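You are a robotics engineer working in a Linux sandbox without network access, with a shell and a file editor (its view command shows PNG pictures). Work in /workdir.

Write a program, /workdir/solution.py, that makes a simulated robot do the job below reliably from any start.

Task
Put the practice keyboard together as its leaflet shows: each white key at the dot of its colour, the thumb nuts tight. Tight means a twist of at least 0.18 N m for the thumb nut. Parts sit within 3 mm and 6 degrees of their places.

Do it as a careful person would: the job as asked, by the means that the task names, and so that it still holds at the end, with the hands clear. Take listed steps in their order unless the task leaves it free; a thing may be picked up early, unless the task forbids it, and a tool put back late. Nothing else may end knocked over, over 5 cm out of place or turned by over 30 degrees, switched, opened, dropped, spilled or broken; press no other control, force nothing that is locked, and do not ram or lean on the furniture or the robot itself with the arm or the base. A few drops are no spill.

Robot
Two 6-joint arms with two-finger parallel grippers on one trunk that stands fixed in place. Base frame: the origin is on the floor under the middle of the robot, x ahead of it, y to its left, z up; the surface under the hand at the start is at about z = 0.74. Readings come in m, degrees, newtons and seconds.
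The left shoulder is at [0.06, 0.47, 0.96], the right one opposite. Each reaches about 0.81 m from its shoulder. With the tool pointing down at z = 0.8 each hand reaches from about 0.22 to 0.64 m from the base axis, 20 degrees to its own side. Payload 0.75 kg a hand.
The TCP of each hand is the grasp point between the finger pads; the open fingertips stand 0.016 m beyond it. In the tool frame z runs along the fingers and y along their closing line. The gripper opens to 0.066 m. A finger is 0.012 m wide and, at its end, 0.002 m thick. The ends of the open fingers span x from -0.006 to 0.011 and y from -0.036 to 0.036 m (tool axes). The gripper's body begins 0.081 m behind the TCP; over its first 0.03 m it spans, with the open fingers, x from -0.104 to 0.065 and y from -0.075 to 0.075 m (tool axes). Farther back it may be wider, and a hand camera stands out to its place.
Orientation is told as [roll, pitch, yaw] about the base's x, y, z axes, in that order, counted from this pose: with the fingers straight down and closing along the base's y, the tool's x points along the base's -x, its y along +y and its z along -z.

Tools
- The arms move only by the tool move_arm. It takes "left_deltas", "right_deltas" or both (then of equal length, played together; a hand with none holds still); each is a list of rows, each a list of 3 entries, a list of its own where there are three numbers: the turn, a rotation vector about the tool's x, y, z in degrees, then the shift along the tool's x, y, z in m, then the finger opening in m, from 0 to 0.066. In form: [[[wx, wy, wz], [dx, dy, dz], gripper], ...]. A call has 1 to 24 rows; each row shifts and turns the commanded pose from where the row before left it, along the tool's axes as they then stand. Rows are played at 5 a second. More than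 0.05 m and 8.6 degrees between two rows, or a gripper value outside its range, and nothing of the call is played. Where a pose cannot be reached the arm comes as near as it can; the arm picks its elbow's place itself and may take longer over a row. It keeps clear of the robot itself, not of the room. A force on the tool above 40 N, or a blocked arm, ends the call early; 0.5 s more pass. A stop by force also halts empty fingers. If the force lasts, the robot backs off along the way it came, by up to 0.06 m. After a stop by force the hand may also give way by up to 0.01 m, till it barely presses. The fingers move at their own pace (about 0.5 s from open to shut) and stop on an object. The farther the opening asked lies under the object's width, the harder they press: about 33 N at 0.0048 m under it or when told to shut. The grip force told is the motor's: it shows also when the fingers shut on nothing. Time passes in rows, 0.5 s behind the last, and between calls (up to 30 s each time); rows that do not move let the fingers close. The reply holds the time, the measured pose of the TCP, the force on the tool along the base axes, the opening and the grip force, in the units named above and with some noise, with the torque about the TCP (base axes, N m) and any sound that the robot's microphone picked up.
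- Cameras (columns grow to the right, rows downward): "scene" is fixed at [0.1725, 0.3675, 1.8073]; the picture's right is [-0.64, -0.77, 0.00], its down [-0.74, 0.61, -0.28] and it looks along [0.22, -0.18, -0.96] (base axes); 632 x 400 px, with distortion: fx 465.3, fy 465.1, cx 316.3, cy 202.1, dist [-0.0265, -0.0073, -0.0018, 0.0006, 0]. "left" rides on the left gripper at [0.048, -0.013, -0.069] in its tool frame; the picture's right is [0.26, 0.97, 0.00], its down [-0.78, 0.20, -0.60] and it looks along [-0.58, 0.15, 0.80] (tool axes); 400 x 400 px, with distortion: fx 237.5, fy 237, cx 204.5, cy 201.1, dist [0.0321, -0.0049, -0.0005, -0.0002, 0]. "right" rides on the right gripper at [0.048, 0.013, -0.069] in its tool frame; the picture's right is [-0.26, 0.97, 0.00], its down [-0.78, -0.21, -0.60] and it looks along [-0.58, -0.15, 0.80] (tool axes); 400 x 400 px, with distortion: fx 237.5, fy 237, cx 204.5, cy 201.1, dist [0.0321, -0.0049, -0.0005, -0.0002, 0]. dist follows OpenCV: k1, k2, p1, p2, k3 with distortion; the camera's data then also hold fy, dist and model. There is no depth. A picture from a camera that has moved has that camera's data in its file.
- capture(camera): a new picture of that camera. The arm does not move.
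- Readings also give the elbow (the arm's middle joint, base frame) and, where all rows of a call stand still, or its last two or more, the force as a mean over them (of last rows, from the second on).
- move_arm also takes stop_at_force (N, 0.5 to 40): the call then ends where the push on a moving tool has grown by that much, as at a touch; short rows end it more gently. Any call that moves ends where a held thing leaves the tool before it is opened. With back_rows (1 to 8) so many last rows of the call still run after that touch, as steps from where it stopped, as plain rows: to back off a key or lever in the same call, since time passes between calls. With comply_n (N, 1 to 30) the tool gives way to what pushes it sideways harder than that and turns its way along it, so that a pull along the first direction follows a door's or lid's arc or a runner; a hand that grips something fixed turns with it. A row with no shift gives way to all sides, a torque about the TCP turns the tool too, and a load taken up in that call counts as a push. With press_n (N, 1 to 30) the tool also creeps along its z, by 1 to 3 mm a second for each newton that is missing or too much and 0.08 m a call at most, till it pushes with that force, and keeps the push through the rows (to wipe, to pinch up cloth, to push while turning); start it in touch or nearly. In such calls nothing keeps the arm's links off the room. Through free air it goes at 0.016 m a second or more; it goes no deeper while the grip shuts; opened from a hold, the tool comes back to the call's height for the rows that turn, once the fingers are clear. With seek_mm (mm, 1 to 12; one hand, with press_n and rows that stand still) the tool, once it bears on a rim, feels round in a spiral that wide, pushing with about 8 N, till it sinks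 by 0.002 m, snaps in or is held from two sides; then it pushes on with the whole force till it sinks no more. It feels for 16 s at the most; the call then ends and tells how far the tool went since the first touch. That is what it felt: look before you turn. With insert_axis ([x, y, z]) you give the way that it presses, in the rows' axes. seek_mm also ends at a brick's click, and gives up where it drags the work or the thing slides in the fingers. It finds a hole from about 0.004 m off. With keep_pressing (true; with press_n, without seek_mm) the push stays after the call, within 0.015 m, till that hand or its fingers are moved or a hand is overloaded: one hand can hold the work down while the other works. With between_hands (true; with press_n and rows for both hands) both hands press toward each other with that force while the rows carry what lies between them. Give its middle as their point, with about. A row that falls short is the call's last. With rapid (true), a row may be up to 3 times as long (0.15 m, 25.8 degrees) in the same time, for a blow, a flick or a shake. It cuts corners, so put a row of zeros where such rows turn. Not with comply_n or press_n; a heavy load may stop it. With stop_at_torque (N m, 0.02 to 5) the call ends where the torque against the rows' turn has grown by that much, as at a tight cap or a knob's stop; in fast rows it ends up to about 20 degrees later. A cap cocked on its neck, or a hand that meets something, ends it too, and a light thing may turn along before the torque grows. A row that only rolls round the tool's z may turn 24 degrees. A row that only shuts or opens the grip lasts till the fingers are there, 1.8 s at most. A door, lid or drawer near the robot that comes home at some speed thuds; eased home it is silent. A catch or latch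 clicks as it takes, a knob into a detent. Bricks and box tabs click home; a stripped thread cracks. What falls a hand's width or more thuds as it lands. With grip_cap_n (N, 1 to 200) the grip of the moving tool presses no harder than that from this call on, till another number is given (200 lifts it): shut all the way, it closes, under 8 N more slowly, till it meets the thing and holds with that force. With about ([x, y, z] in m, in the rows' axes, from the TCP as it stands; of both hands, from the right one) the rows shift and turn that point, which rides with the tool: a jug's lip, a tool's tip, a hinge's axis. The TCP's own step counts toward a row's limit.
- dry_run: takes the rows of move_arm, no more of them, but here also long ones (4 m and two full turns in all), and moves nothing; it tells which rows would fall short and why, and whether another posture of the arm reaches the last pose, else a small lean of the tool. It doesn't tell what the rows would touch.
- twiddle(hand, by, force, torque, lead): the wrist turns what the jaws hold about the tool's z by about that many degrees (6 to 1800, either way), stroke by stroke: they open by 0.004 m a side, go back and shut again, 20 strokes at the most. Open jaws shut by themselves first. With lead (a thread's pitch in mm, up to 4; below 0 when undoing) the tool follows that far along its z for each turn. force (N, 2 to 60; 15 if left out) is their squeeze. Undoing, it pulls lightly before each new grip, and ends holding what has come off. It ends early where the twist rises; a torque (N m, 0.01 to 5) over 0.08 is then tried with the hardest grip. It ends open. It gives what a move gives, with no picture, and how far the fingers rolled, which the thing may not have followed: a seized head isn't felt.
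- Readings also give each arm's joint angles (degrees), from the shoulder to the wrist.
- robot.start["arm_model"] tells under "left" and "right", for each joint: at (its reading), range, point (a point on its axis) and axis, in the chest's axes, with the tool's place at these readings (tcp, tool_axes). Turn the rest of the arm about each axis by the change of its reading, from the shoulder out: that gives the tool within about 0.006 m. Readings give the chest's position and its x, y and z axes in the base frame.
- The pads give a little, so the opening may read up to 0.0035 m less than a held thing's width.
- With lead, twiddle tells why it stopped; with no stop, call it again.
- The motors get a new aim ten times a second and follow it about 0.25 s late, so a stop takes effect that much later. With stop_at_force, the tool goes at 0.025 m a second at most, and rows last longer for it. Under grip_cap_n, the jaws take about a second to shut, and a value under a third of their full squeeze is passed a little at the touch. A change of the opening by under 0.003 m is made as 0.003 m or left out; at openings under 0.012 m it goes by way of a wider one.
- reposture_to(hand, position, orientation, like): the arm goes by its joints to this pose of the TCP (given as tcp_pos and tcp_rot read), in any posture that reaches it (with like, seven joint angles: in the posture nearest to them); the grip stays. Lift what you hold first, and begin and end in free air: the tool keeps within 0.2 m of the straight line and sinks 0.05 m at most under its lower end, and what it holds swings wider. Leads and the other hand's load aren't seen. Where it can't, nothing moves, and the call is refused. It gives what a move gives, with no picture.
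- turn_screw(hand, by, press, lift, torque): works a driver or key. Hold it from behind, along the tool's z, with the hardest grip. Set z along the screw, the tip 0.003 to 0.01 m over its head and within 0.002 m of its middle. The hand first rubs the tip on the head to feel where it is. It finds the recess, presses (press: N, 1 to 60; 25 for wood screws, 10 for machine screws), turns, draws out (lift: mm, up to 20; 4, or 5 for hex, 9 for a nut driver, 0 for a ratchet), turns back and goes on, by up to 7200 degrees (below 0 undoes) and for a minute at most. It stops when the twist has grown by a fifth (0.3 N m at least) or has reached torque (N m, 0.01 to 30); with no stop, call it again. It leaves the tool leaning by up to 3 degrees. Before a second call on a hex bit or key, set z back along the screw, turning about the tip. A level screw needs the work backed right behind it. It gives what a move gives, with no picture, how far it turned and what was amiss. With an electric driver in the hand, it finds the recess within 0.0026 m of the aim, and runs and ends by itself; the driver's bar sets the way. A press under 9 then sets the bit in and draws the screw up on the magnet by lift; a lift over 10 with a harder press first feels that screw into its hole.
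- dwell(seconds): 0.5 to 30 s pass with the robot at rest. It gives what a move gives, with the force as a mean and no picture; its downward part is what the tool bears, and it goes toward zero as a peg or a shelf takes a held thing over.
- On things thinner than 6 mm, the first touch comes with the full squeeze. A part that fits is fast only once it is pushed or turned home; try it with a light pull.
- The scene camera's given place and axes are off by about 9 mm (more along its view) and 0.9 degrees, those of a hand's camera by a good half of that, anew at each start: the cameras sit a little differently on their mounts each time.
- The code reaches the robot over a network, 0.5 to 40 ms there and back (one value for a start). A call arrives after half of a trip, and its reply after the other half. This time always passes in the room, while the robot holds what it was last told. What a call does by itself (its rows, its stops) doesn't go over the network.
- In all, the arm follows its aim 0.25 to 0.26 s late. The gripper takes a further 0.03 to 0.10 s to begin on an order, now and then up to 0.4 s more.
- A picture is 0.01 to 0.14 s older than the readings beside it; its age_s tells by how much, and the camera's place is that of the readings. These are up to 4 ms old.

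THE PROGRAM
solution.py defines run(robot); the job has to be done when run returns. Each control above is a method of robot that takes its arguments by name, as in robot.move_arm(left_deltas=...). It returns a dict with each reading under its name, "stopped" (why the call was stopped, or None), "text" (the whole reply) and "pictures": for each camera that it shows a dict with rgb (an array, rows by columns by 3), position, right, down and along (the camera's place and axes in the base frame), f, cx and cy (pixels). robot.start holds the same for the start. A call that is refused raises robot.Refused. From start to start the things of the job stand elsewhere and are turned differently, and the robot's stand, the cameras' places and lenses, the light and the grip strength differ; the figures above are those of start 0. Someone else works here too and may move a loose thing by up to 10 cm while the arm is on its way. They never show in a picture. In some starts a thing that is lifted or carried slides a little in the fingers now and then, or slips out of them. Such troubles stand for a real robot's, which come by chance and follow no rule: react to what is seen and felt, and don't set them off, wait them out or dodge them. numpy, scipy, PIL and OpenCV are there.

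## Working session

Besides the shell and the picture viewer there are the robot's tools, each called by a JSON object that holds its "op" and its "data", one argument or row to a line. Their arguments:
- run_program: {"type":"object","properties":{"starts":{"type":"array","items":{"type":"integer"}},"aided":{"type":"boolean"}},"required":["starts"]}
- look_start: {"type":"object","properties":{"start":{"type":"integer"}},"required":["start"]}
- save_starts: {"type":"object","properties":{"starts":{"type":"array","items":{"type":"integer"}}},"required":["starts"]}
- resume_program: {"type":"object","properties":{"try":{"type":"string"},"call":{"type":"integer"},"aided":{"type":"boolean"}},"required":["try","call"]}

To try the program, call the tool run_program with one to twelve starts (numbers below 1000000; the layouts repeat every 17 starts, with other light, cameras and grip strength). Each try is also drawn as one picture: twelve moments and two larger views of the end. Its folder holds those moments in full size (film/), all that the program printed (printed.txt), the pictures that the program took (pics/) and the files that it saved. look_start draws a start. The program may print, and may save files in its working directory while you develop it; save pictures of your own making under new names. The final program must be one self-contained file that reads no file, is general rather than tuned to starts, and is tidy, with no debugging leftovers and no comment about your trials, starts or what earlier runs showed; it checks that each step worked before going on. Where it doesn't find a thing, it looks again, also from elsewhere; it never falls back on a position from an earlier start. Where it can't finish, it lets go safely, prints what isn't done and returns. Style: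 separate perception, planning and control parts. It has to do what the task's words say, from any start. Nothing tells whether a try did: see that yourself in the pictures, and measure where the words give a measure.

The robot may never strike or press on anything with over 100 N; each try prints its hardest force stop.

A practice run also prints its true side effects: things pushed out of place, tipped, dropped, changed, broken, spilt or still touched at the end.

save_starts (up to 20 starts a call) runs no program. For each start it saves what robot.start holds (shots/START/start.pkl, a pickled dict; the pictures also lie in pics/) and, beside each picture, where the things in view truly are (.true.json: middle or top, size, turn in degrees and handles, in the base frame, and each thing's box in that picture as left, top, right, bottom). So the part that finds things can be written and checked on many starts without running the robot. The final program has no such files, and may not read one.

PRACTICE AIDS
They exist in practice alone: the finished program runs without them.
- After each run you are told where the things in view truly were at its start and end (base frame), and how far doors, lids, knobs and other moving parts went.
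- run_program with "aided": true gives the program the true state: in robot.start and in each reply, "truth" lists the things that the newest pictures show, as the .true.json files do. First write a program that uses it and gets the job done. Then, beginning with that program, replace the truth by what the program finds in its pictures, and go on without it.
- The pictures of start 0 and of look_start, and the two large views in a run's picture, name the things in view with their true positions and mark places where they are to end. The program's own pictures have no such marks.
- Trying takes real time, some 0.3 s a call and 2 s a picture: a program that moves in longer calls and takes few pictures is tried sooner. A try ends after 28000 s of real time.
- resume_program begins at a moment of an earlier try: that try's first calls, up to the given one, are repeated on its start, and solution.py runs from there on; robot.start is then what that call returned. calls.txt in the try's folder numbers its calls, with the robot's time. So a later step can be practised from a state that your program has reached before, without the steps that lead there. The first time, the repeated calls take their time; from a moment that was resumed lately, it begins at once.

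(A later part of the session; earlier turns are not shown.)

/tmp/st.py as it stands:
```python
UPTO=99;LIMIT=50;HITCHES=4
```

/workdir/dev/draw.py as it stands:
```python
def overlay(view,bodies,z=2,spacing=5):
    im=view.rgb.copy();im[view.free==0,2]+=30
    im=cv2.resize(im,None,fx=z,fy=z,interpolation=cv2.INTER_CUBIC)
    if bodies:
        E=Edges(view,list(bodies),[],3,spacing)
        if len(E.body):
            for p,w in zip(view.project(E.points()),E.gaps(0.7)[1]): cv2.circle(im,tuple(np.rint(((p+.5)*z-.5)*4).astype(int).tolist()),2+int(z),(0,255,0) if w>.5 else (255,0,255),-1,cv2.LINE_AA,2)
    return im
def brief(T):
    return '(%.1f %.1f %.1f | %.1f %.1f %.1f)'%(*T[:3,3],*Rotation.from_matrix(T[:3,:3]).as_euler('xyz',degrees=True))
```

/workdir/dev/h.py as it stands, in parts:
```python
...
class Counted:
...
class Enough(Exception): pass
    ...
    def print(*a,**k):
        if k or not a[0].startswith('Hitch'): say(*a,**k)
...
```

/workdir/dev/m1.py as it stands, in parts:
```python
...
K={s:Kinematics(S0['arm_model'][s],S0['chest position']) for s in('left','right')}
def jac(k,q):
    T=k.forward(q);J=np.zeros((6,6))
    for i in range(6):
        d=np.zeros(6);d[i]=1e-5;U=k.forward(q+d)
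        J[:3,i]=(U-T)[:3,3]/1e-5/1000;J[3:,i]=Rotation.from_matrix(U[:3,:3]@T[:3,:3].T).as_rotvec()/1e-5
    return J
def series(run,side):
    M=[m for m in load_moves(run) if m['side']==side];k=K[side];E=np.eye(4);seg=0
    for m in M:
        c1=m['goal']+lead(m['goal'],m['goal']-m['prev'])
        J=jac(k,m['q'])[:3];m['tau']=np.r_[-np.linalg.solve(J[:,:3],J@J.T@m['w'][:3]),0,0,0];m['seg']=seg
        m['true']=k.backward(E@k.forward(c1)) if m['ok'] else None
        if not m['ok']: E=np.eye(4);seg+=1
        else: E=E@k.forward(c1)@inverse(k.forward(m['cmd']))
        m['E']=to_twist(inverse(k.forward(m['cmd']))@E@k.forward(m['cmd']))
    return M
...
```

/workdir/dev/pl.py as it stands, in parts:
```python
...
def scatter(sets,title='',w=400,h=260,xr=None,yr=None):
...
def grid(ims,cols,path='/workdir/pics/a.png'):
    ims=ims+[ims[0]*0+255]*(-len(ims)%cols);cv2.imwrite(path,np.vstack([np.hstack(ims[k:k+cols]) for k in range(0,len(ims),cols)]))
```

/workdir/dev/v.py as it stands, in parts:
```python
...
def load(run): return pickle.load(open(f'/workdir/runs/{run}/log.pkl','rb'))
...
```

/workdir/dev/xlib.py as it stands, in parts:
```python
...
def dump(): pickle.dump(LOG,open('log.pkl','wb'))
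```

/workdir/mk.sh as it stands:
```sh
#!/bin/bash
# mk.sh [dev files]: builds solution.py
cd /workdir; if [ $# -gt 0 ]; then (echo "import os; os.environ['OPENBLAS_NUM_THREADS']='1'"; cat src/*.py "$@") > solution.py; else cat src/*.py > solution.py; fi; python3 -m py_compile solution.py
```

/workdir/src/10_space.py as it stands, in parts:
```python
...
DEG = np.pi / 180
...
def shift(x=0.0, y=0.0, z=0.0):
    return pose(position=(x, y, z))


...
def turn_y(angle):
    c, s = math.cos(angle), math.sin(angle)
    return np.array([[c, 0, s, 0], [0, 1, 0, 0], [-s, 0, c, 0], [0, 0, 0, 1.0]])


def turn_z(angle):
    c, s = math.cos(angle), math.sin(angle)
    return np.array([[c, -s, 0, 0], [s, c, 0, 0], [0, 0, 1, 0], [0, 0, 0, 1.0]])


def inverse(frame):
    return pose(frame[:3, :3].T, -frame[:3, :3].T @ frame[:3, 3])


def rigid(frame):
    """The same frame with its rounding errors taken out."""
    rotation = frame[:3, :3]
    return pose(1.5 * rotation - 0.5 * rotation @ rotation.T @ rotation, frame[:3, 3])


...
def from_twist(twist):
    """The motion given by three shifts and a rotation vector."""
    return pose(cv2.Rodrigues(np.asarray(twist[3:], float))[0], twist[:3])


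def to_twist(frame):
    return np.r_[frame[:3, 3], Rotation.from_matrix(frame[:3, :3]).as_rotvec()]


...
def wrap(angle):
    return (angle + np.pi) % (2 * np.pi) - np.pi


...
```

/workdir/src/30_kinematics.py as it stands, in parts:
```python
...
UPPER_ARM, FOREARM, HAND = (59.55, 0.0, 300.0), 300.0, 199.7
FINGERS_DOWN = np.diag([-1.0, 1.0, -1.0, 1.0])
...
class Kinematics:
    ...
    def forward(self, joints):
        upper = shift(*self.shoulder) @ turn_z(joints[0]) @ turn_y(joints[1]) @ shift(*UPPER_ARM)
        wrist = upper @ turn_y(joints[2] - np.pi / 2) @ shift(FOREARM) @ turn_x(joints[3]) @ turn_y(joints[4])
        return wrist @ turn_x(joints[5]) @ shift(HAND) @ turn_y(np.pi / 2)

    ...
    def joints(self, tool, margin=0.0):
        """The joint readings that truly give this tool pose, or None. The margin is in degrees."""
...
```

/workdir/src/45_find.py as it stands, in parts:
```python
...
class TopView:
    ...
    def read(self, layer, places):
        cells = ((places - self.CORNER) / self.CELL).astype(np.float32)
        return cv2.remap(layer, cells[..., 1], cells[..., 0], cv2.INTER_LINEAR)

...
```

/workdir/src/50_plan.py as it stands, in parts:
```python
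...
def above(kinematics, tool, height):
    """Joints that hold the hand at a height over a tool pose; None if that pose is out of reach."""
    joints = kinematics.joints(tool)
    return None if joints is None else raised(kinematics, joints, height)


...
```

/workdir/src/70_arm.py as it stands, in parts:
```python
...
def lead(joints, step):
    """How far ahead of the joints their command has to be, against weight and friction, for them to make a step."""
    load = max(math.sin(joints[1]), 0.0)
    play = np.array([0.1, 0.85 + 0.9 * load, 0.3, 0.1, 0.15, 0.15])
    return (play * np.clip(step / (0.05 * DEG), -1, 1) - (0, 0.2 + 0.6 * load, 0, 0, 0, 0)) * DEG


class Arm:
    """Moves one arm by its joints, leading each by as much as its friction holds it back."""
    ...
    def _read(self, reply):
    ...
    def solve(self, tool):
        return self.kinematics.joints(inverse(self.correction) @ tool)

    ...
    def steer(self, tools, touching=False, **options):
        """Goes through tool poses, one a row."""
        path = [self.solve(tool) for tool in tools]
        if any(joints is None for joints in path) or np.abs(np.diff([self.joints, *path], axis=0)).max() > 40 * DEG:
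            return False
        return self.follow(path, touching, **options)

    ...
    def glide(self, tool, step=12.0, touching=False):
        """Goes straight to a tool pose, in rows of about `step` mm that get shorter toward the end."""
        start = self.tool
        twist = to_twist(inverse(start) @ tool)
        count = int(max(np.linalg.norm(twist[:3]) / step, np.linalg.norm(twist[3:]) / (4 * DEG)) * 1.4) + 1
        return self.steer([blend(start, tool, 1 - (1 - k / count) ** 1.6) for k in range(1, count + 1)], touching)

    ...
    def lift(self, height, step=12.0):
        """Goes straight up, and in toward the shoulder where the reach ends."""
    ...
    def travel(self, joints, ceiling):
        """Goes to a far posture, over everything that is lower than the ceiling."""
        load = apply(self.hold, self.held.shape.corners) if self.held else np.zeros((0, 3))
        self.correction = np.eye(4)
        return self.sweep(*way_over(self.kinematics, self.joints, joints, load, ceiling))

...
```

View /workdir/pics/a.png

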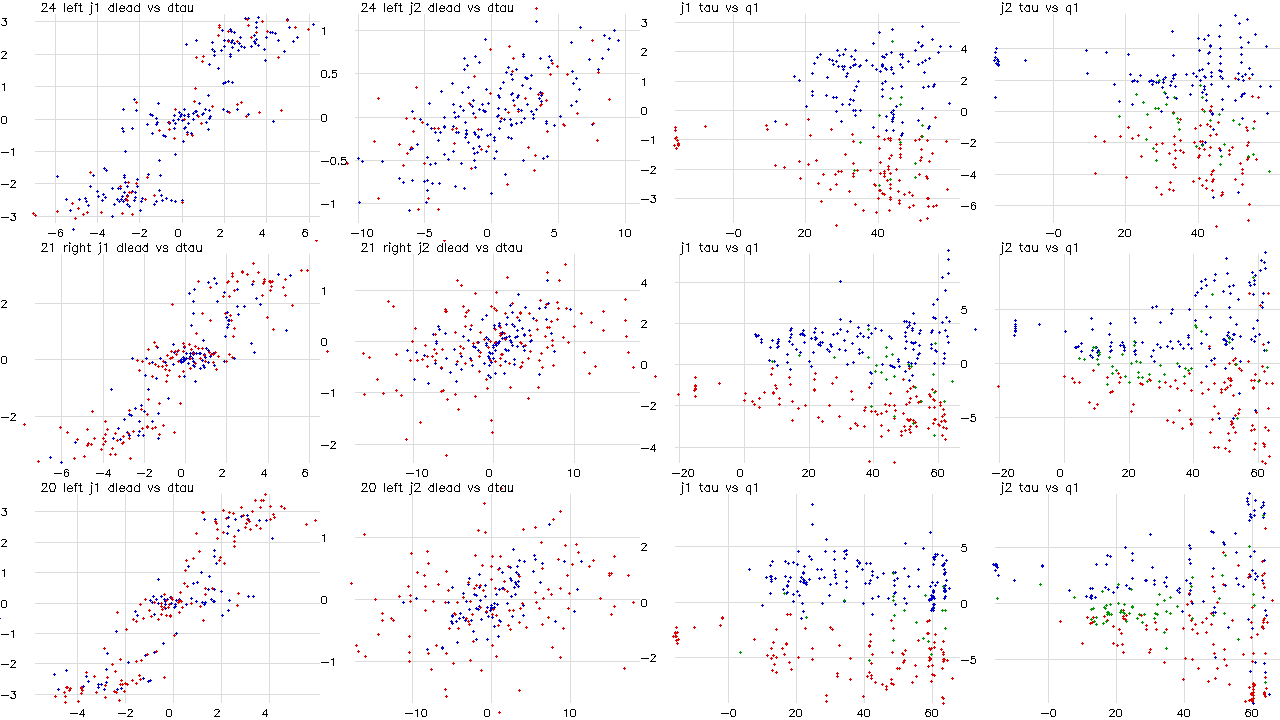

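```bash
cd /workdir/dev && cat > m3.py <<'E'
from m1 import *
s,side,a,b=sys.argv[1:5]
M=[m for m in series('028_start'+s,side)]
for p,m in zip(M,M[1:]):
    if int(a)<=m['n']<=int(b):
        f=lambda v:' '.join('%5.2f'%x for x in v/DEG)
        print(m['n'],'%2d'%m['rows'],'T' if m['touch'] else ' ','want',f((m['goal']-m['q0'])[:5]),'| dq',f((m['q']-m['q0'])[:5]),'| lead',f((m['true']-m['q'])[:5]),'| F r %5.1f t %4.1f z %4.1f'%tuple(turn_z(-m['q'][0])[:3,:3]@m['w'][:3]))
E
python3 m3.py 20 left 306 337
```

```text
306  3   want  0.30  1.68  1.25  0.23 -3.36 | dq  0.19  3.07 -0.64  0.02 -2.11 | lead  0.20 -0.05  1.82  0.45 -1.43 | F r  -4.5 t -0.2 z  2.5
308  1   want -0.02 -0.73  1.07  0.46 -0.80 | dq  0.02 -0.86  0.85  0.57 -1.07 | lead -0.06 -2.47  0.89  0.26 -0.52 | F r  19.6 t  0.3 z -3.2
309  1   want -0.05  0.13  0.21 -0.12  0.27 | dq -0.10  0.55  0.17  0.05  0.19 | lead -0.02  0.42  0.71 -0.05 -0.23 | F r  -3.1 t  0.0 z  1.8
310  1   want  0.05 -0.43  0.04 -0.17  0.07 | dq  0.07 -0.64 -0.58 -0.39  0.60 | lead  0.13 -2.52  1.36  0.25 -0.85 | F r  20.2 t -0.3 z -3.6
311  1   want -0.02  0.22  0.62  0.22 -0.53 | dq -0.06 -0.05  1.72  0.21 -1.19 | lead  0.06  1.06 -0.21  0.35 -0.12 | F r   2.2 t  0.2 z  2.6
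312  1   want  0.05  0.10 -1.25 -0.06  0.93 | dq  0.09  0.46 -1.28 -0.23  0.91 | lead  0.12  0.55 -0.15  0.31 -0.15 | F r -18.7 t -0.4 z  1.1
314  1   want -0.05  0.14 -0.47  0.18  0.23 | dq -0.12  0.30 -0.35  0.63  0.26 | lead  0.02  0.56 -0.29 -0.03 -0.19 | F r -10.6 t  1.5 z  1.1
315  1   want  0.07 -0.17 -0.13 -0.46 -0.03 | dq  0.03 -0.53 -0.88 -0.50  0.20 | lead  0.22 -2.36  0.63  0.03 -0.70 | F r   6.6 t -0.3 z -3.0
316  2   want  0.04  0.36  0.75  0.04 -0.24 | dq -0.03  0.52  1.70  0.38 -1.09 | lead  0.20  0.70 -0.24 -0.20  0.27 | F r -14.2 t -0.9 z  0.8
317  1   want  0.07 -0.16 -0.95 -0.34  0.85 | dq  0.20 -0.61 -1.04 -0.69  1.04 | lead  0.11 -2.08 -0.30  0.18 -0.03 | F r   0.1 t -0.4 z -5.8
318  1   want -0.13  0.28 -0.06  0.28  0.08 | dq -0.12  0.23  0.72  0.40 -0.18 | lead -0.03  1.10 -1.18  0.08  0.34 | F r -18.1 t  0.4 z  1.0
320  1   want  0.07  0.01 -0.34 -0.36 -0.19 | dq -0.02  0.30 -1.74 -0.27  0.58 | lead  0.25 -0.51  0.62 -0.15 -0.86 | F r -14.1 t -0.3 z -0.4
321  1   want  0.08 -0.28  1.40 -0.09 -0.77 | dq  0.11 -0.51  1.27 -0.34 -0.78 | lead  0.19 -2.19  0.51  0.15 -0.49 | F r  21.9 t  0.1 z -2.6
322  1   want -0.02  0.23  0.13  0.25  0.01 | dq -0.12  0.33  0.55  0.37 -0.09 | lead  0.16  0.96 -0.06  0.11 -0.18 | F r -14.0 t -0.4 z  2.6
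323  1   want  0.10 -0.10 -0.42 -0.12  0.10 | dq  0.28 -0.57 -0.20 -0.35 -0.02 | lead  0.07 -1.91 -0.53  0.20 -0.04 | F r  11.7 t -0.3 z -4.0
324  1   want -0.18  0.30 -0.37  0.16  0.39 | dq -0.05  0.05  0.78  0.42 -0.21 | lead -0.16  1.48 -1.67  0.03  0.54 | F r   3.7 t  0.1 z  2.0
326  1   want -0.15  0.73 -1.60 -0.21  0.77 | dq  0.01  1.00 -1.73 -0.33  0.74 | lead -0.25  1.09 -0.92  0.08  0.28 | F r -17.8 t  0.1 z  1.6
327  1   want -0.16 -0.27  0.13  0.13  0.03 | dq -0.32 -0.38  0.08  0.31  0.34 | lead -0.03 -2.02 -0.23  0.04 -0.16 | F r  20.5 t  0.6 z -3.6
328  1   want  0.15  0.11  0.05 -0.19 -0.32 | dq  0.05  1.41 -1.17 -0.41  0.17 | lead  0.20  0.01  0.83  0.16 -0.65 | F r -18.4 t -0.1 z  1.2
329  1   want  0.10 -1.30  1.22  0.22 -0.48 | dq  0.08 -1.89  1.82  0.63 -0.83 | lead  0.17 -2.02 -0.29 -0.15 -0.15 | F r  22.2 t -0.0 z -3.6
330  1   want  0.02  0.42 -0.75 -0.48  0.62 | dq  0.00  0.57 -0.41 -0.63  0.33 | lead  0.12  0.91 -1.04  0.01  0.31 | F r -18.9 t  0.1 z  1.0
332  1   want  0.11 -0.00 -0.17 -0.06 -0.03 | dq  0.06  0.14 -0.37 -0.00 -0.02 | lead  0.21 -0.97 -0.65 -0.13 -0.12 | F r  16.0 t  0.3 z -1.8
333 10 T want  0.05 -0.05  0.28 -0.02 -0.18 | dq  0.13  0.21 -0.57 -0.11  0.16 | lead  0.00 -0.69  0.46  0.10 -0.39 | F r  10.5 t  0.3 z  0.4
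334 10 T want -0.09 -0.15  0.93  0.13 -0.49 | dq -0.06 -0.53  1.56  0.26 -0.72 | lead  0.06 -0.05 -1.01 -0.11  0.17 | F r  17.6 t -0.7 z  0.9
335 10 T want -0.03  0.48 -0.54 -0.08  0.07 | dq -0.02  0.98 -1.48 -0.01  0.40 | lead  0.08 -0.92  0.54 -0.06 -0.38 | F r  18.5 t -0.1 z -2.3
336  2 T want -0.01 -0.32  1.06 -0.00 -0.58 | dq -0.00  0.02 -0.04 -0.20  0.12 | lead  0.08 -2.78  0.99  0.18 -0.87 | F r   1.1 t -0.7 z -5.4
337  1 T want -0.00 -0.19  1.20  0.25 -0.91 | dq  0.02 -0.34  0.24 -0.07 -0.47 | lead  0.05 -2.30  0.85  0.42 -0.61 | F r  20.3 t -0.8 z -3.2
```

```bash
cd /workdir/dev
python3 - <<'E'
s=open('m1.py').read()
s=s.replace("J=jac(k,m['q'])[:3];m['tau']=np.r_[-np.linalg.solve(J[:,:3],J@J.T@m['w'][:3]),0,0,0]","m['tau']=-jac(k,m['q']).T@m['w']")
s=s.replace("T=k.forward(q);J","T=k.forward(q)@shift(z=-HAND);J").replace("U=k.forward(q+d)","U=k.forward(q+d)@shift(z=-HAND)")
open('m1.py','w').write(s)
E
cat > m2.py <<'E'
from m1 import *
from pl import *
ims=[]
for s,side in((24,'left'),(21,'right'),(20,'left')):
    M=[m for m in series('028_start%d'%s,side) if m['true'] is not None]
    L=np.array([wrap(m['true']-m['q']) for m in M])/DEG;T=np.array([m['tau'] for m in M]);D=np.array([m['goal']-m['prev'] for m in M])/DEG;Q=np.array([m['q'] for m in M])/DEG
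    small=np.abs(np.diff(Q,axis=0)).max(1)<2.5;free=~np.array([m['touch'] for m in M])
    for j in(0,1,2,3,4) if s==24 else (1,2):
        ims.append(scatter([(np.diff(T[:,j])[small&k],np.diff(L[:,j])[small&k]) for k in (Q[1:,1]<50,Q[1:,1]>=50)],'%d %s j%d dlead vs dtau'%(s,side,j),320,200))
        if s!=21: ims.append(scatter([(Q[k&free,1],T[k&free,j]) for k in(D[:,j]>.05,D[:,j]<-.05,abs(D[:,j])<=.05)],'j%d tau vs q1'%j,320,200))
grid(ims,4)
E
python3 m2.py
```

```text
(no output)
```

View /workdir/pics/a.png

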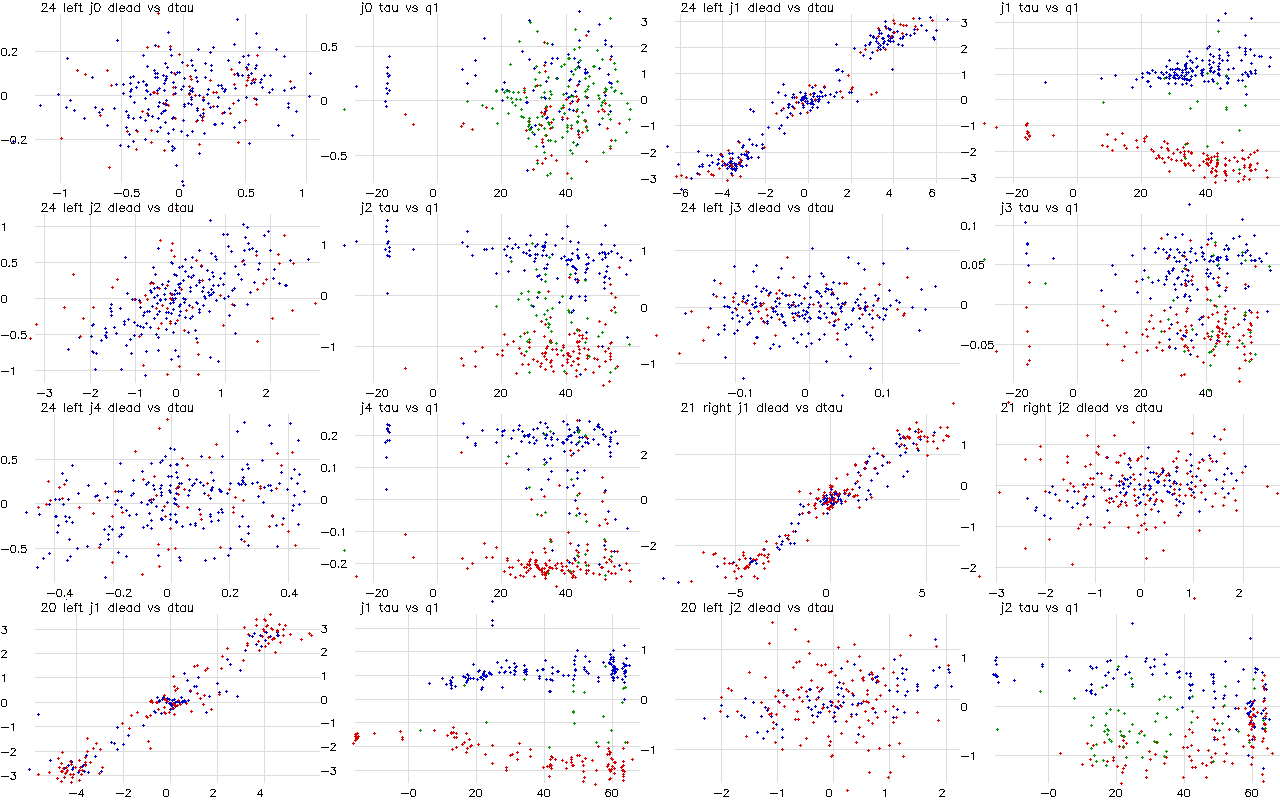

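```bash
cd /workdir && cat dev/x6.py; ls runs/009*/; python3 - <<'E'
import pickle,glob
D=pickle.load(open(glob.glob('/workdir/runs/009*/dyn.pkl')[0],'rb'));print(type(D),len(D));print(D[5])
E
```

```text
def run(robot):
    robot=Counted(robot);arms=[Arm(robot,'left'),Arm(robot,'right')];a=arms[0];K=a.kinematics;L=[]
    def go(tag,cs):
        a._send([np.array(c) for c in cs]);L.append((tag,np.array(cs),a.joints.copy(),a.reply['clock'],a.reply['left_ft_force'],a.reply['left_wrist_torque']))
    q0=a.joints.copy()
    go('zero',[q0]);trace(a.reply['text']);trace(robot.dry_run(left_deltas=[[[0,0,0],[0,0,0.001],0.066]])['text'])
    q=K.joints(shift(400,150,880)@turn_y(-24*DEG)@turn_z(np.pi)@FINGERS_DOWN);trace(q/DEG)
    go('far',list(np.linspace(q0,q,30)));go('rest',[q]);go('rest',[q]*10)
    for j,amp,st in((0,.8,.08),(1,2.4,.2),(2,1.4,.14),(3,1.2,.12),(4,1.2,.12),(5,1.2,.12)):
        n=round(amp/st)
        for k in list(range(1,n+1))+list(range(n-1,-n-1,-1))+list(range(-n+1,1)):
            go('j%d'%j,[q+np.eye(6)[j]*k*st*DEG])
    pickle.dump(L,open('dyn.pkl','wb'))
    rng=np.random.default_rng(0)
    for t in range(12):
        c=q+rng.normal(size=6)*.6*DEG;A=np.array([.6,1.8,1.0,.8,.8,.8])*DEG
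        go('dither',[c+A*(-1)**k*(1-k/20) for k in range(20)]+[c])
    for t in range(12):
        c=q+rng.normal(size=6)*2*DEG
        go('ramp',list(np.linspace(a.command,c,8)));go('wait',[c]*10)
    pickle.dump(L,open('dyn.pkl','wb'))
runs/009_start0/:
calls.txt
dyn.pkl
film
film.png
pics
printed.txt
solution.py
trace.txt

runs/009_start3/:
calls.txt
dyn.pkl
film
film.png
pics
printed.txt
solution.py
trace.txt
<class 'list'> 288
('j0', array([[-0.88833975,  0.34516807,  1.78667379,  0.46065049,  0.79185309,
         1.95956857]]), array([-0.88862352,  0.36412528,  1.78500784,  0.45629224,  0.79233678,
        1.96277727]), 12.5, [4.6, -7.7, -2.1], [0.16, 0.11, 0.1])
```

```bash
cd /workdir/dev && cat >> pl.py <<'E'
def lines(ys,title='',w=400,h=260):
    sets=[]
    for y in ys:
        x=np.linspace(0,len(y)-1,900);sets.append((x,np.interp(x,np.arange(len(y)),y)))
    return scatter(sets,title,w,h)
E
cat > m4.py <<'E'
from m1 import *
from pl import *
D=pickle.load(open('/workdir/runs/009_start0/dyn.pkl','rb'));k=K['left'];ims=[]
for j in (0,1,4,3):
    E=[d for d in D if d[0]=='j%d'%j];C=np.array([d[1][-1] for d in E])/DEG;Q=np.array([d[2] for d in E])/DEG
    T=np.array([-jac(k,d[2]).T@np.r_[d[4],d[5]] for d in E]);c0=C[-1]
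    ims.append(lines(list((Q-c0).T)+[C[:,j]-c0[j]],'cmd j%d; q: blue0 red1 green2 orange3 purple4 grey5'%j,640,220))
    ims.append(lines(list((T/[.3,2,1,.06,.2,.06]).T),'tau/friction',640,220))
grid(ims,2)
E
python3 m4.py
```

```text
(no output)
```

View /workdir/pics/a.png

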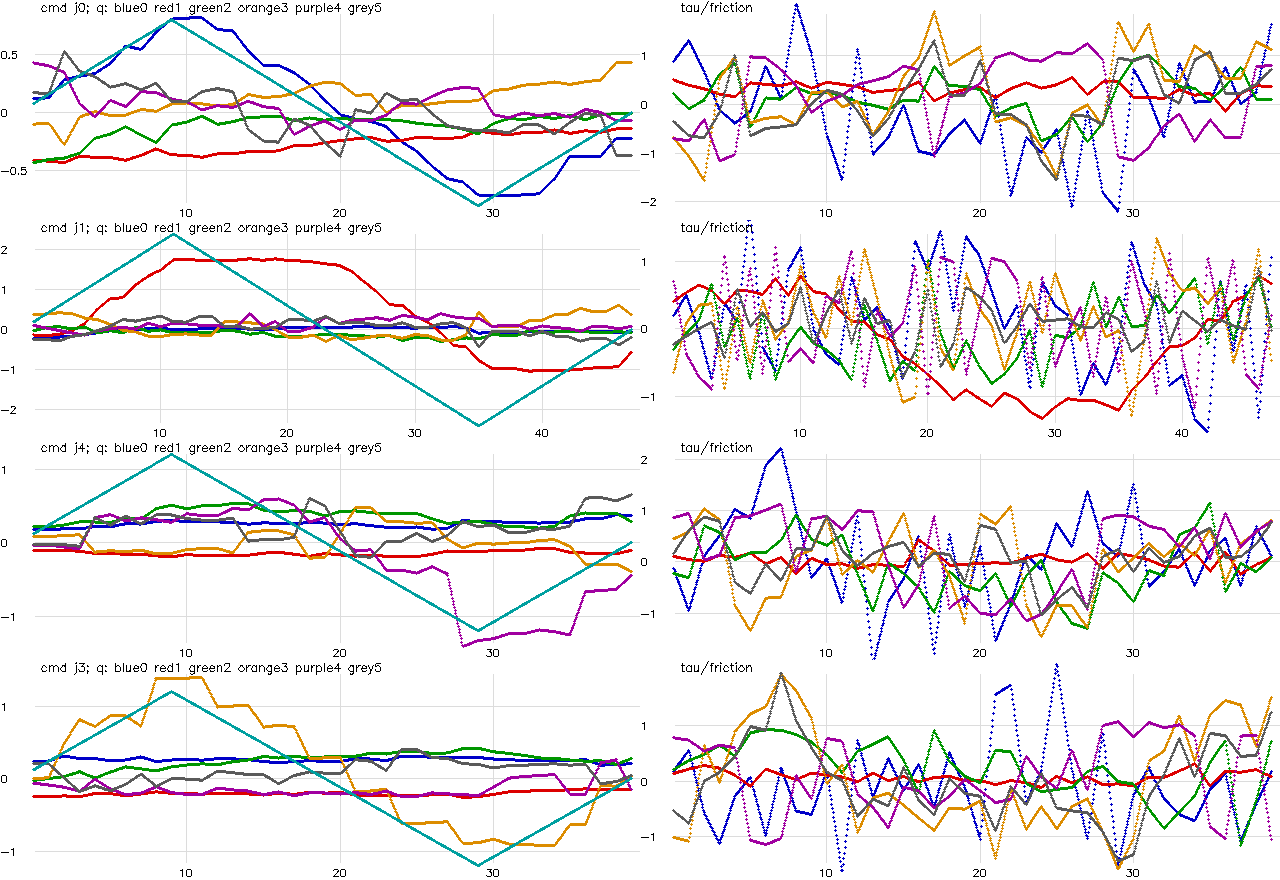

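```bash
cd /workdir/dev && cat > m4.py <<'E'
from m1 import *
from pl import *
k=K['left'];ims=[]
KP=np.array([3,1.5,3.3,.5,1.3,.6])
for j in (0,4,3,5):
  for s in (0,3):
    D=pickle.load(open('/workdir/runs/009_start%d/dyn.pkl'%s,'rb'))
    E=[d for d in D if d[0]=='j%d'%j];C=np.array([d[1][-1] for d in E]);Q=np.array([d[2] for d in E])
    T=np.array([-jac(k,d[2]).T@np.r_[d[4],d[5]] for d in E]);A=Q+T/KP*DEG
    ims.append(lines(list(((A-C[-1])/DEG).T)+[(C[:,j]-C[-1,j])/DEG],'start %d cmd j%d; aim: blue0 red1 green2 orange3 purple4 grey5'%(s,j),640,220))
grid(ims,2)
E
python3 m4.py
```

```text
(no output)
```

View /workdir/pics/a.png

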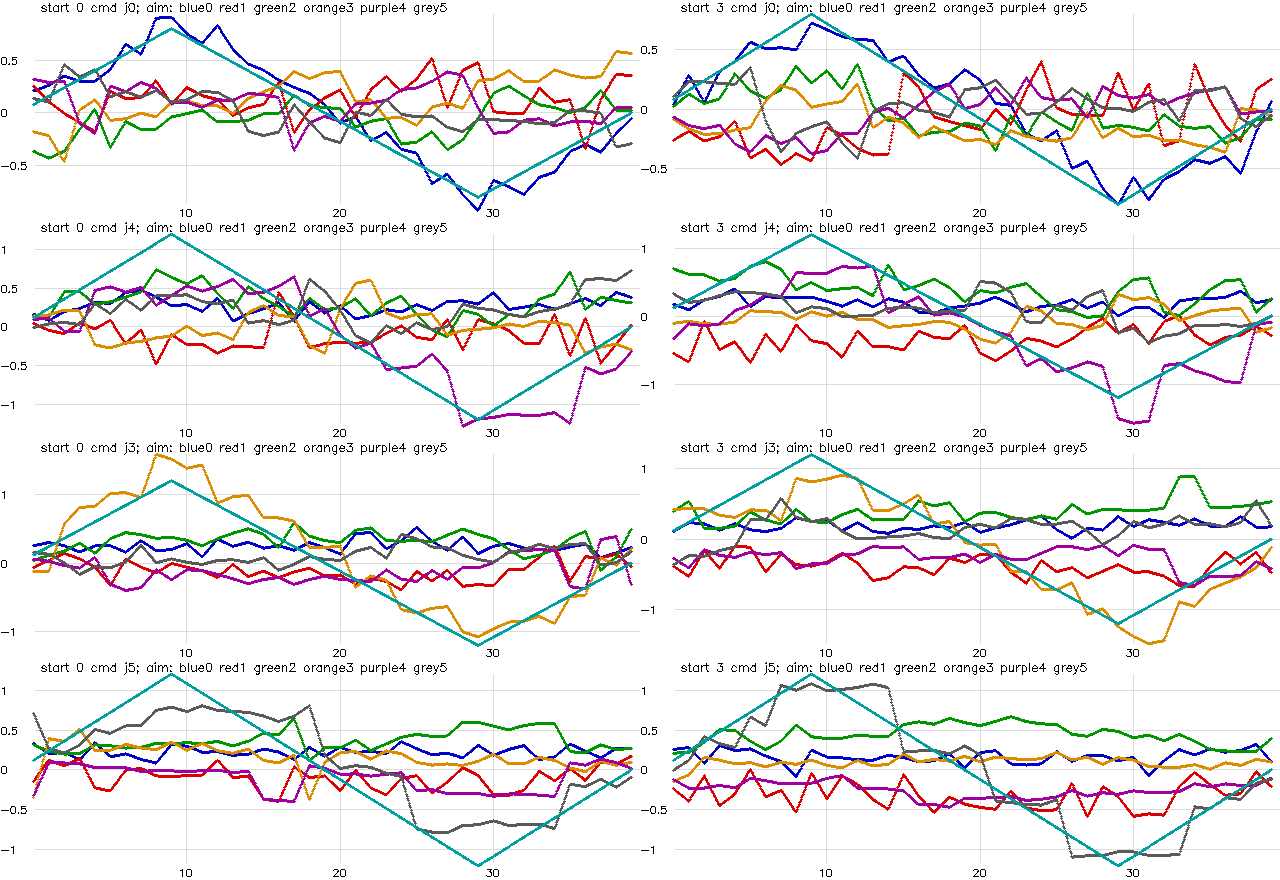

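```bash
cd /workdir/dev && cat > m5.py <<'E'
from m1 import *
from pl import *
k=K['left'];ims=[]
KP=np.array([3,1.5,3.3,.5,1.3,.6])
for s in (0,3):
    D=pickle.load(open('/workdir/runs/009_start%d/dyn.pkl'%s,'rb'))
    E=D[2:];C=np.array([d[1][-1] for d in E]);Q=np.array([d[2] for d in E])
    T=np.array([-jac(k,d[2]).T@np.r_[d[4],d[5]] for d in E]);A=Q+T/KP*DEG
    print([(i,d[0]) for i,d in enumerate(E) if d[0]!=E[i-1][0]][:9])
    R=turn_z(-C[0,0])[:3,:3]
    P=np.array([R@(k.forward(a)-k.forward(c))[:3,3] for a,c in zip(A,C)]);W=np.array([R@Rotation.from_matrix(k.forward(a)[:3,:3]@k.forward(c)[:3,:3].T).as_rotvec() for a,c in zip(A,C)])/DEG
    x=np.arange(len(P))
    ims.append(scatter([(x,P[:,0]),(x,P[:,1])],'aim-cmd radial blue, tangential red',1280,200));ims.append(scatter([(x,w) for w in W.T],'rot',1280,200))
grid(ims,1)
E
python3 m5.py
```

```text
[(0, 'rest'), (2, 'j0'), (42, 'j1'), (90, 'j2'), (130, 'j3'), (170, 'j4'), (210, 'j5'), (250, 'dither'), (262, 'ramp')]
[(0, 'rest'), (2, 'j0'), (42, 'j1'), (90, 'j2'), (130, 'j3'), (170, 'j4'), (210, 'j5'), (250, 'dither'), (262, 'ramp')]
```

View /workdir/pics/a.png

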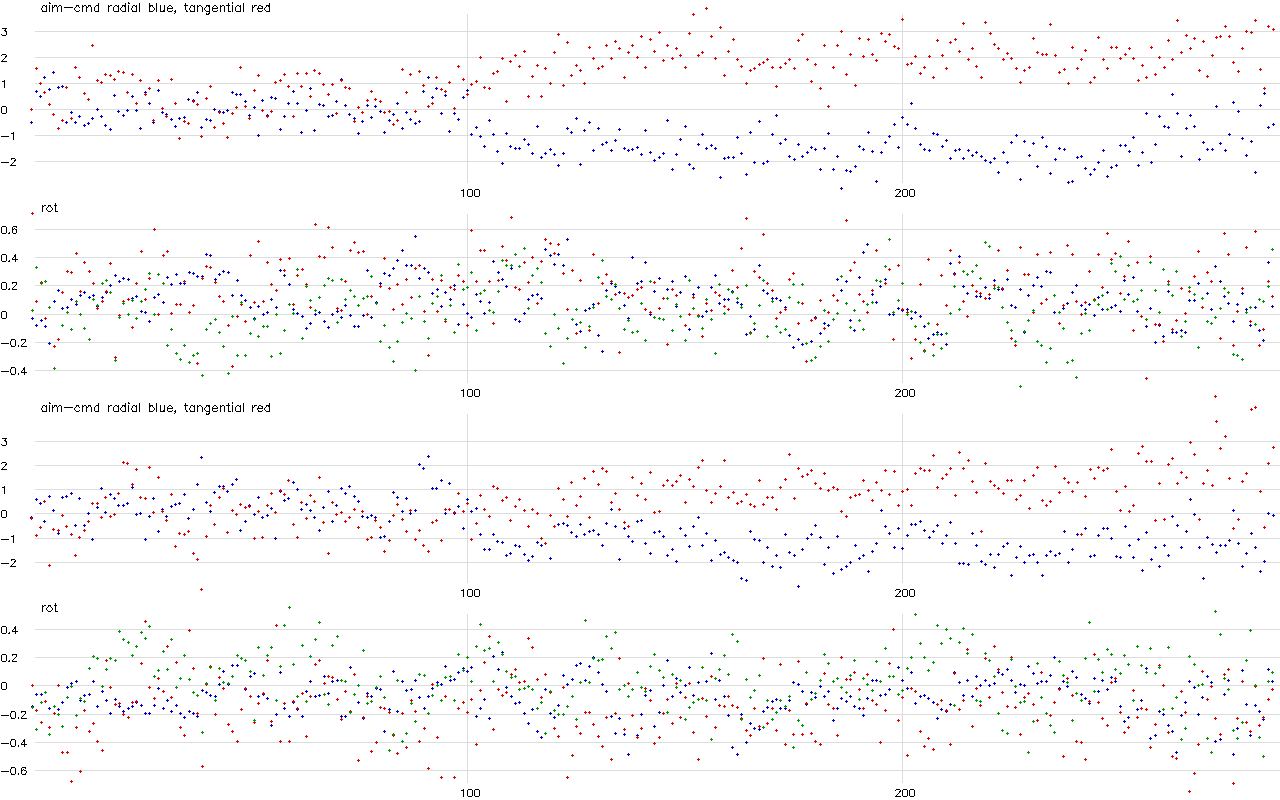

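```bash
cd /workdir && cp -r src old/src_ctx6
cat dev/ed.py; cat > dev/x9.py <<'E'
def _send(self,commands,**options):
    if not hasattr(self,'aim'): self.aim=self.kinematics.forward(self.command)
    rows=[]
    def row(a,b):
        twist=to_twist(inverse(self.aim)@self.kinematics.forward(b))
        if np.linalg.norm(twist[:3])>49 or np.linalg.norm(twist[3:])>8.4*DEG:
            row(a,(a+b)/2);row((a+b)/2,b);return
        way,turn=twist[:3].round(1),(twist[3:]/DEG).round(1)
        self.aim=rigid(self.aim@from_twist(np.r_[way,turn*DEG]));rows.append([turn.tolist(),(way/1000).tolist(),self.opening/1000])
    for a,b in zip([self.command,*commands],commands): row(a,b)
    self.command=commands[-1].copy()
    for first in range(0,len(rows),24):
        self._read(self.robot.move_arm(**{self.side+"_deltas":rows[first:first+24]},**options))
        if self.reply["stopped"] or "out of reach" in self.reply["text"]:
            self.command=self.joints.copy();del self.aim;return False
    return True
LOG=[]
def follow(self,path,touching=False,**o):
    q0=self.joints.copy()
    leads=np.array([lead(a,a-b) for b,a in zip([self.joints,*path],path)])
    ok=self._send([self.joints+leads[0]]+list(path+leads),**o)
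    LOG.append(dict(tag=TAG[0],side=self.side,ok=ok,q0=q0,path=np.array(path),cmd=self.command.copy(),q=self.joints.copy(),w=np.r_[self.reply[self.side+'_ft_force'],self.reply[self.side+'_wrist_torque']]))
    return ok
Arm._send=_send;Arm.follow=follow;TAG=['']
def run(robot):
    robot=Counted(robot);rng=np.random.default_rng(1)
    try:
      for side,sg in(('left',1),('right',-1)):
        a=Arm(robot,side);TAG[0]='park';a.travel(a.parked,860)
        if side=='left': b=Arm(robot,'right');b.travel(b.parked,860)
        else: a=b
      for a,sg in((Arm_left[0],1),): pass
    except Exception: pass
E
cat > dev/x9.py.tail <<'E'
def run(robot):
    robot=Counted(robot);rng=np.random.default_rng(1);arms=[Arm(robot,s) for s in('left','right')]
    try:
        for a in arms: a.travel(a.parked,860)
        for a,sg in zip(arms,(1,-1)):
            n=0
            while n<22:
                tool=shift(rng.uniform(330,560),sg*rng.uniform(-120,450),885)@turn_z(rng.choice([0,np.pi/2,np.pi,-np.pi/2],p=[.6,.15,.1,.15]))@turn_y(-rng.choice([0,12,24,35])*DEG)@turn_z(np.pi)@FINGERS_DOWN
                q=a.kinematics.joints(tool,2.5)
                if q is None or a.kinematics.joints(shift(z=15)@tool,.5) is None or q[4]<22*DEG or (n%3 and q[2]>75*DEG): continue
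                n+=1;TAG[0]='travel';a.travel(above(a.kinematics,tool,38),860)
                for rep in range(2):
                    t=shift(*rng.normal(size=2))@tool
                    TAG[0]='glide';a.glide(shift(z=9)@t)
                    t=shift(*rng.normal(size=2)*.5)@t
                    TAG[0]='ramp';a.steer([shift(z=z)@t for z in np.linspace(7,0,7)])
                    TAG[0]='ramp2';a.steer([shift(z=z)@t for z in np.linspace(-1,-4,4)])
                    TAG[0]='up';a.lift(rng.choice([10,25,40]))
                pickle.dump(LOG,open('dyn.pkl','wb'))
            TAG[0]='park';a.travel(a.parked,860)
    except Enough: pass
E
sed -i '/^def run/,$d' dev/x9.py; cat dev/x9.py.tail >> dev/x9.py; rm dev/x9.py.tail; echo "LIMIT=14" > /tmp/st.py; ./mk.sh dev/h.py /tmp/st.py dev/x9.py
```

```text
import glob
def F(f): return f if '/' in f else glob.glob('/workdir/src/%s*.py'%f)[0]
def sub(f,a,b):
    f=F(f);s=open(f).read();assert a in s,(f,a);open(f,'w').write(s.replace(a,b,1))
def span(f,a,z,b):
    f=F(f);s=open(f).read();i=s.index(a);j=s.index(z,i+1) if z else len(s);open(f,'w').write(s[:i]+b+s[j:])
def add(f,b): open(F(f),'a').write(b)
```

{"op": "run_program", "data": {
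  "starts": [19,20,24],
  "aided": true
}}

```text
start 19: the program ran to its end; ended at 785 s after 419 calls; force stops 0; side effects: none; picture: runs/029_start19/film.png
truly, at the start (base frame, m): key bed middle [0.531, 0.068, 0.791], turned -88.0 degrees; do key middle [0.53, 0.395, 0.758], turned -88.0 degrees; re key middle [0.535, 0.266, 0.758], turned -88.0 degrees; mi key middle [0.596, 0.496, 0.758], turned -99.0 degrees; fa key middle [0.536, 0.223, 0.758], turned -88.0 degrees; sol key middle [0.532, 0.352, 0.758], turned -88.0 degrees; la key middle [0.529, 0.438, 0.758], turned -88.0 degrees; si key middle [0.533, 0.309, 0.758], turned -88.0 degrees; sharp key middle [0.599, -0.085, 0.763], turned 93.0 degrees; sharp key middle [0.56, -0.123, 0.763], turned -88.0 degrees; sharp key middle [0.562, -0.162, 0.763], turned -88.0 degrees; sharp key middle [0.553, -0.192, 0.763], turned 95.0 degrees; sharp key middle [0.564, -0.24, 0.763], turned -88.0 degrees; cheek block middle [0.553, -0.288, 0.767], turned -88.0 degrees; cheek block middle [0.555, -0.341, 0.767], turned -88.0 degrees; key stop rail middle [0.32, 0.289, 0.757], turned -84.0 degrees
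truly, at the end (base frame, m): key bed middle [0.531, 0.068, 0.791], turned -88.0 degrees; do key middle [0.53, 0.395, 0.758], turned -88.0 degrees; re key middle [0.535, 0.266, 0.758], turned -88.0 degrees; mi key middle [0.596, 0.496, 0.758], turned -99.0 degrees; fa key middle [0.536, 0.223, 0.758], turned -88.0 degrees; sol key middle [0.532, 0.352, 0.758], turned -88.0 degrees; la key middle [0.529, 0.438, 0.758], turned -88.0 degrees; si key middle [0.533, 0.309, 0.758], turned -88.0 degrees; sharp key middle [0.599, -0.085, 0.763], turned 93.0 degrees; sharp key middle [0.56, -0.123, 0.763], turned -88.0 degrees; sharp key middle [0.562, -0.162, 0.763], turned -88.0 degrees; sharp key middle [0.553, -0.192, 0.763], turned 95.0 degrees; sharp key middle [0.564, -0.24, 0.763], turned -88.0 degrees; cheek block middle [0.553, -0.288, 0.767], turned -88.0 degrees; cheek block middle [0.555, -0.341, 0.767], turned -88.0 degrees; key stop rail middle [0.32, 0.289, 0.757], turned -84.0 degrees

start 20: the program ran to its end; ended at 790 s after 420 calls; force stops 0; side effects: none; picture: runs/029_start20/film.png
truly, at the start (base frame, m): key bed middle [0.448, -0.048, 0.791], turned -92.0 degrees; do key middle [0.468, 0.279, 0.758], turned -92.0 degrees; re key middle [0.464, 0.15, 0.758], turned -92.0 degrees; mi key middle [0.47, 0.365, 0.758], turned -92.0 degrees; fa key middle [0.463, 0.107, 0.758], turned -92.0 degrees; sol key middle [0.466, 0.236, 0.758], turned -92.0 degrees; la key middle [0.446, 0.327, 0.758], turned -90.0 degrees; si key middle [0.465, 0.193, 0.758], turned -92.0 degrees; sharp key middle [0.467, -0.2, 0.763], turned -92.0 degrees; sharp key middle [0.466, -0.239, 0.763], turned -92.0 degrees; sharp key middle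 [0.465, -0.278, 0.763], turned -92.0 degrees; sharp key middle [0.463, -0.317, 0.763], turned -92.0 degrees; sharp key middle [0.462, -0.356, 0.763], turned -92.0 degrees; cheek block middle [0.421, -0.407, 0.767], turned 90.0 degrees; cheek block middle [0.446, -0.457, 0.767], turned -92.0 degrees; key stop rail middle [0.245, 0.185, 0.757], turned -97.0 degrees
truly, at the end (base frame, m): key bed middle [0.448, -0.048, 0.791], turned -92.0 degrees; do key middle [0.468, 0.279, 0.758], turned -92.0 degrees; re key middle [0.464, 0.15, 0.758], turned -92.0 degrees; mi key middle [0.47, 0.365, 0.758], turned -92.0 degrees; fa key middle [0.463, 0.107, 0.758], turned -92.0 degrees; sol key middle [0.466, 0.236, 0.758], turned -92.0 degrees; la key middle [0.446, 0.327, 0.758], turned -90.0 degrees; si key middle [0.465, 0.193, 0.758], turned -92.0 degrees; sharp key middle [0.467, -0.2, 0.763], turned -92.0 degrees; sharp key middle [0.466, -0.239, 0.763], turned -92.0 degrees; sharp key middle [0.465, -0.278, 0.763], turned -92.0 degrees; sharp key middle [0.463, -0.317, 0.763], turned -92.0 degrees; sharp key middle [0.462, -0.356, 0.763], turned -92.0 degrees; cheek block middle [0.421, -0.407, 0.767], turned 90.0 degrees; cheek block middle [0.446, -0.457, 0.767], turned -92.0 degrees; key stop rail middle [0.245, 0.185, 0.757], turned -97.0 degrees

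start 24: the program ran to its end; ended at 783 s after 419 calls; force stops 0; side effects: none; picture: runs/029_start24/film.png
truly, at the start (base frame, m): key bed middle [0.446, 0.018, 0.791], turned -99.0 degrees; do key middle [0.561, 0.348, 0.758], turned -92.0 degrees; re key middle [0.557, 0.219, 0.758], turned -92.0 degrees; mi key middle [0.563, 0.434, 0.758], turned -92.0 degrees; fa key middle [0.556, 0.176, 0.758], turned -92.0 degrees; sol key middle [0.56, 0.305, 0.758], turned -92.0 degrees; la key middle [0.562, 0.391, 0.758], turned -92.0 degrees; si key middle [0.559, 0.262, 0.758], turned -92.0 degrees; sharp key middle [0.56, -0.132, 0.763], turned -92.0 degrees; sharp key middle [0.559, -0.171, 0.763], turned -92.0 degrees; sharp key middle [0.558, -0.21, 0.763], turned -92.0 degrees; sharp key middle [0.557, -0.249, 0.763], turned -92.0 degrees; sharp key middle [0.556, -0.288, 0.763], turned -92.0 degrees; cheek block middle [0.541, -0.335, 0.767], turned -92.0 degrees; cheek block middle [0.54, -0.388, 0.767], turned -92.0 degrees; key stop rail middle [0.349, 0.361, 0.757], turned 82.0 degrees
truly, at the end (base frame, m): key bed middle [0.446, 0.018, 0.791], turned -99.0 degrees; do key middle [0.561, 0.348, 0.758], turned -92.0 degrees; re key middle [0.557, 0.219, 0.758], turned -92.0 degrees; mi key middle [0.563, 0.434, 0.758], turned -92.0 degrees; fa key middle [0.556, 0.176, 0.758], turned -92.0 degrees; sol key middle [0.56, 0.305, 0.758], turned -92.0 degrees; la key middle [0.562, 0.391, 0.758], turned -92.0 degrees; si key middle [0.559, 0.262, 0.758], turned -92.0 degrees; sharp key middle [0.56, -0.132, 0.763], turned -92.0 degrees; sharp key middle [0.559, -0.171, 0.763], turned -92.0 degrees; sharp key middle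 [0.558, -0.21, 0.763], turned -92.0 degrees; sharp key middle [0.557, -0.249, 0.763], turned -92.0 degrees; sharp key middle [0.556, -0.288, 0.763], turned -92.0 degrees; cheek block middle [0.541, -0.335, 0.767], turned -92.0 degrees; cheek block middle [0.54, -0.388, 0.767], turned -92.0 degrees; key stop rail middle [0.349, 0.361, 0.757], turned 82.0 degrees
```

```bash
cd /workdir/dev && cat > m6.py <<'E'
from m1 import *
from pl import *
ims=[]
def data(s,side): return [d for d in pickle.load(open('/workdir/runs/029_start%d/dyn.pkl'%s,'rb')) if d['side']==side]
def gl(q):
    sl=q[1]+q[2]-np.pi/2;return .8*np.sin(q[1]+.2)+.45*np.cos(sl)+.1*np.cos(sl+q[4])
if __name__=='__main__':
 for s,side in((19,'left'),(20,'right'),(24,'left')):
    D=data(s,side);k=K[side];print(sum(not d['ok'] for d in D))
    L=np.array([d['cmd']-d['q'] for d in D])/DEG;Q=np.array([d['q'] for d in D]);S=np.array([d['path'][-1]-d['path'][-2] for d in D])/DEG;n=np.arange(len(D));G=np.array([gl(q) for q in Q]);tr=np.array([d['tag'] in('travel','park') for d in D])
    sets=lambda x,j:[(x[m],L[m,j]) for m in((S[:,j]>.03)&~tr,(S[:,j]<-.03)&~tr,(abs(S[:,j])<=.03)&~tr,tr)]
    ims+=[scatter(sets(n,0),'%d j0 lead vs n'%s,320,220),scatter(sets(G,1),'j1 vs load',320,220),scatter(sets(Q[:,2]/DEG,2),'j2 vs q2',320,220),scatter(sets(n,4),'j4 vs n',320,220)]
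 grid(ims,4)
E
python3 m6.py
```

```text
0Traceback (most recent call last):
  File "/workdir/dev/m6.py", line 10, in <module>
    L=np.array([d['cmd']-d['q'] for d in D])/DEG;Q=np.array([d['q'] for d in D]);S=np.array([d['path'][-1]-d['path'][-2] for d in D])/DEG;n=np.arange(len(D));G=np.array([gl(q) for q in Q]);tr=np.array([d['tag'] in('travel','park') for d in D])
                                                                                                           ~~~~~~~~~^^^^
IndexError: index -2 is out of bounds for axis 0 with size 1
```

View /workdir/pics/a.png

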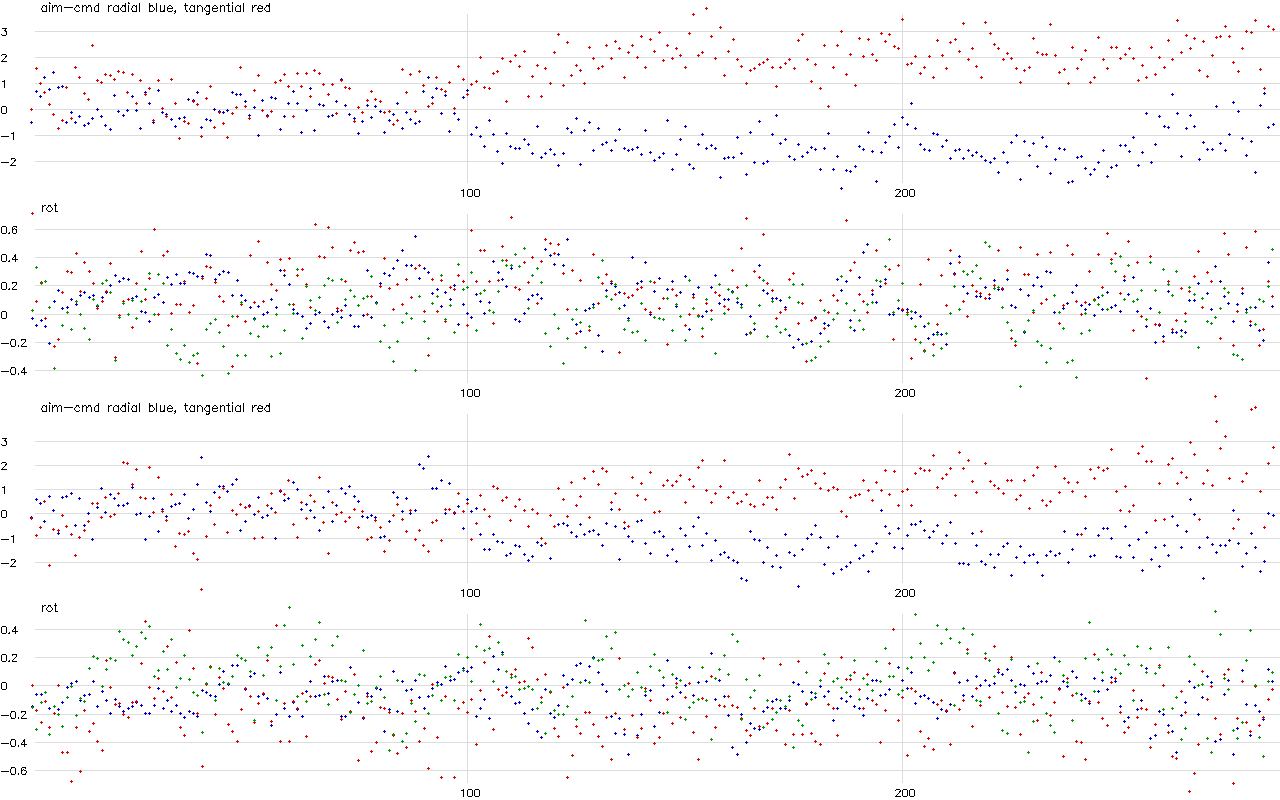

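```bash
cd /workdir/dev && sed -i "s/if d\['side'\]==side\]/if d['side']==side and len(d['path'])>1]/" m6.py && python3 m6.py
```

```text
0
0
0
```

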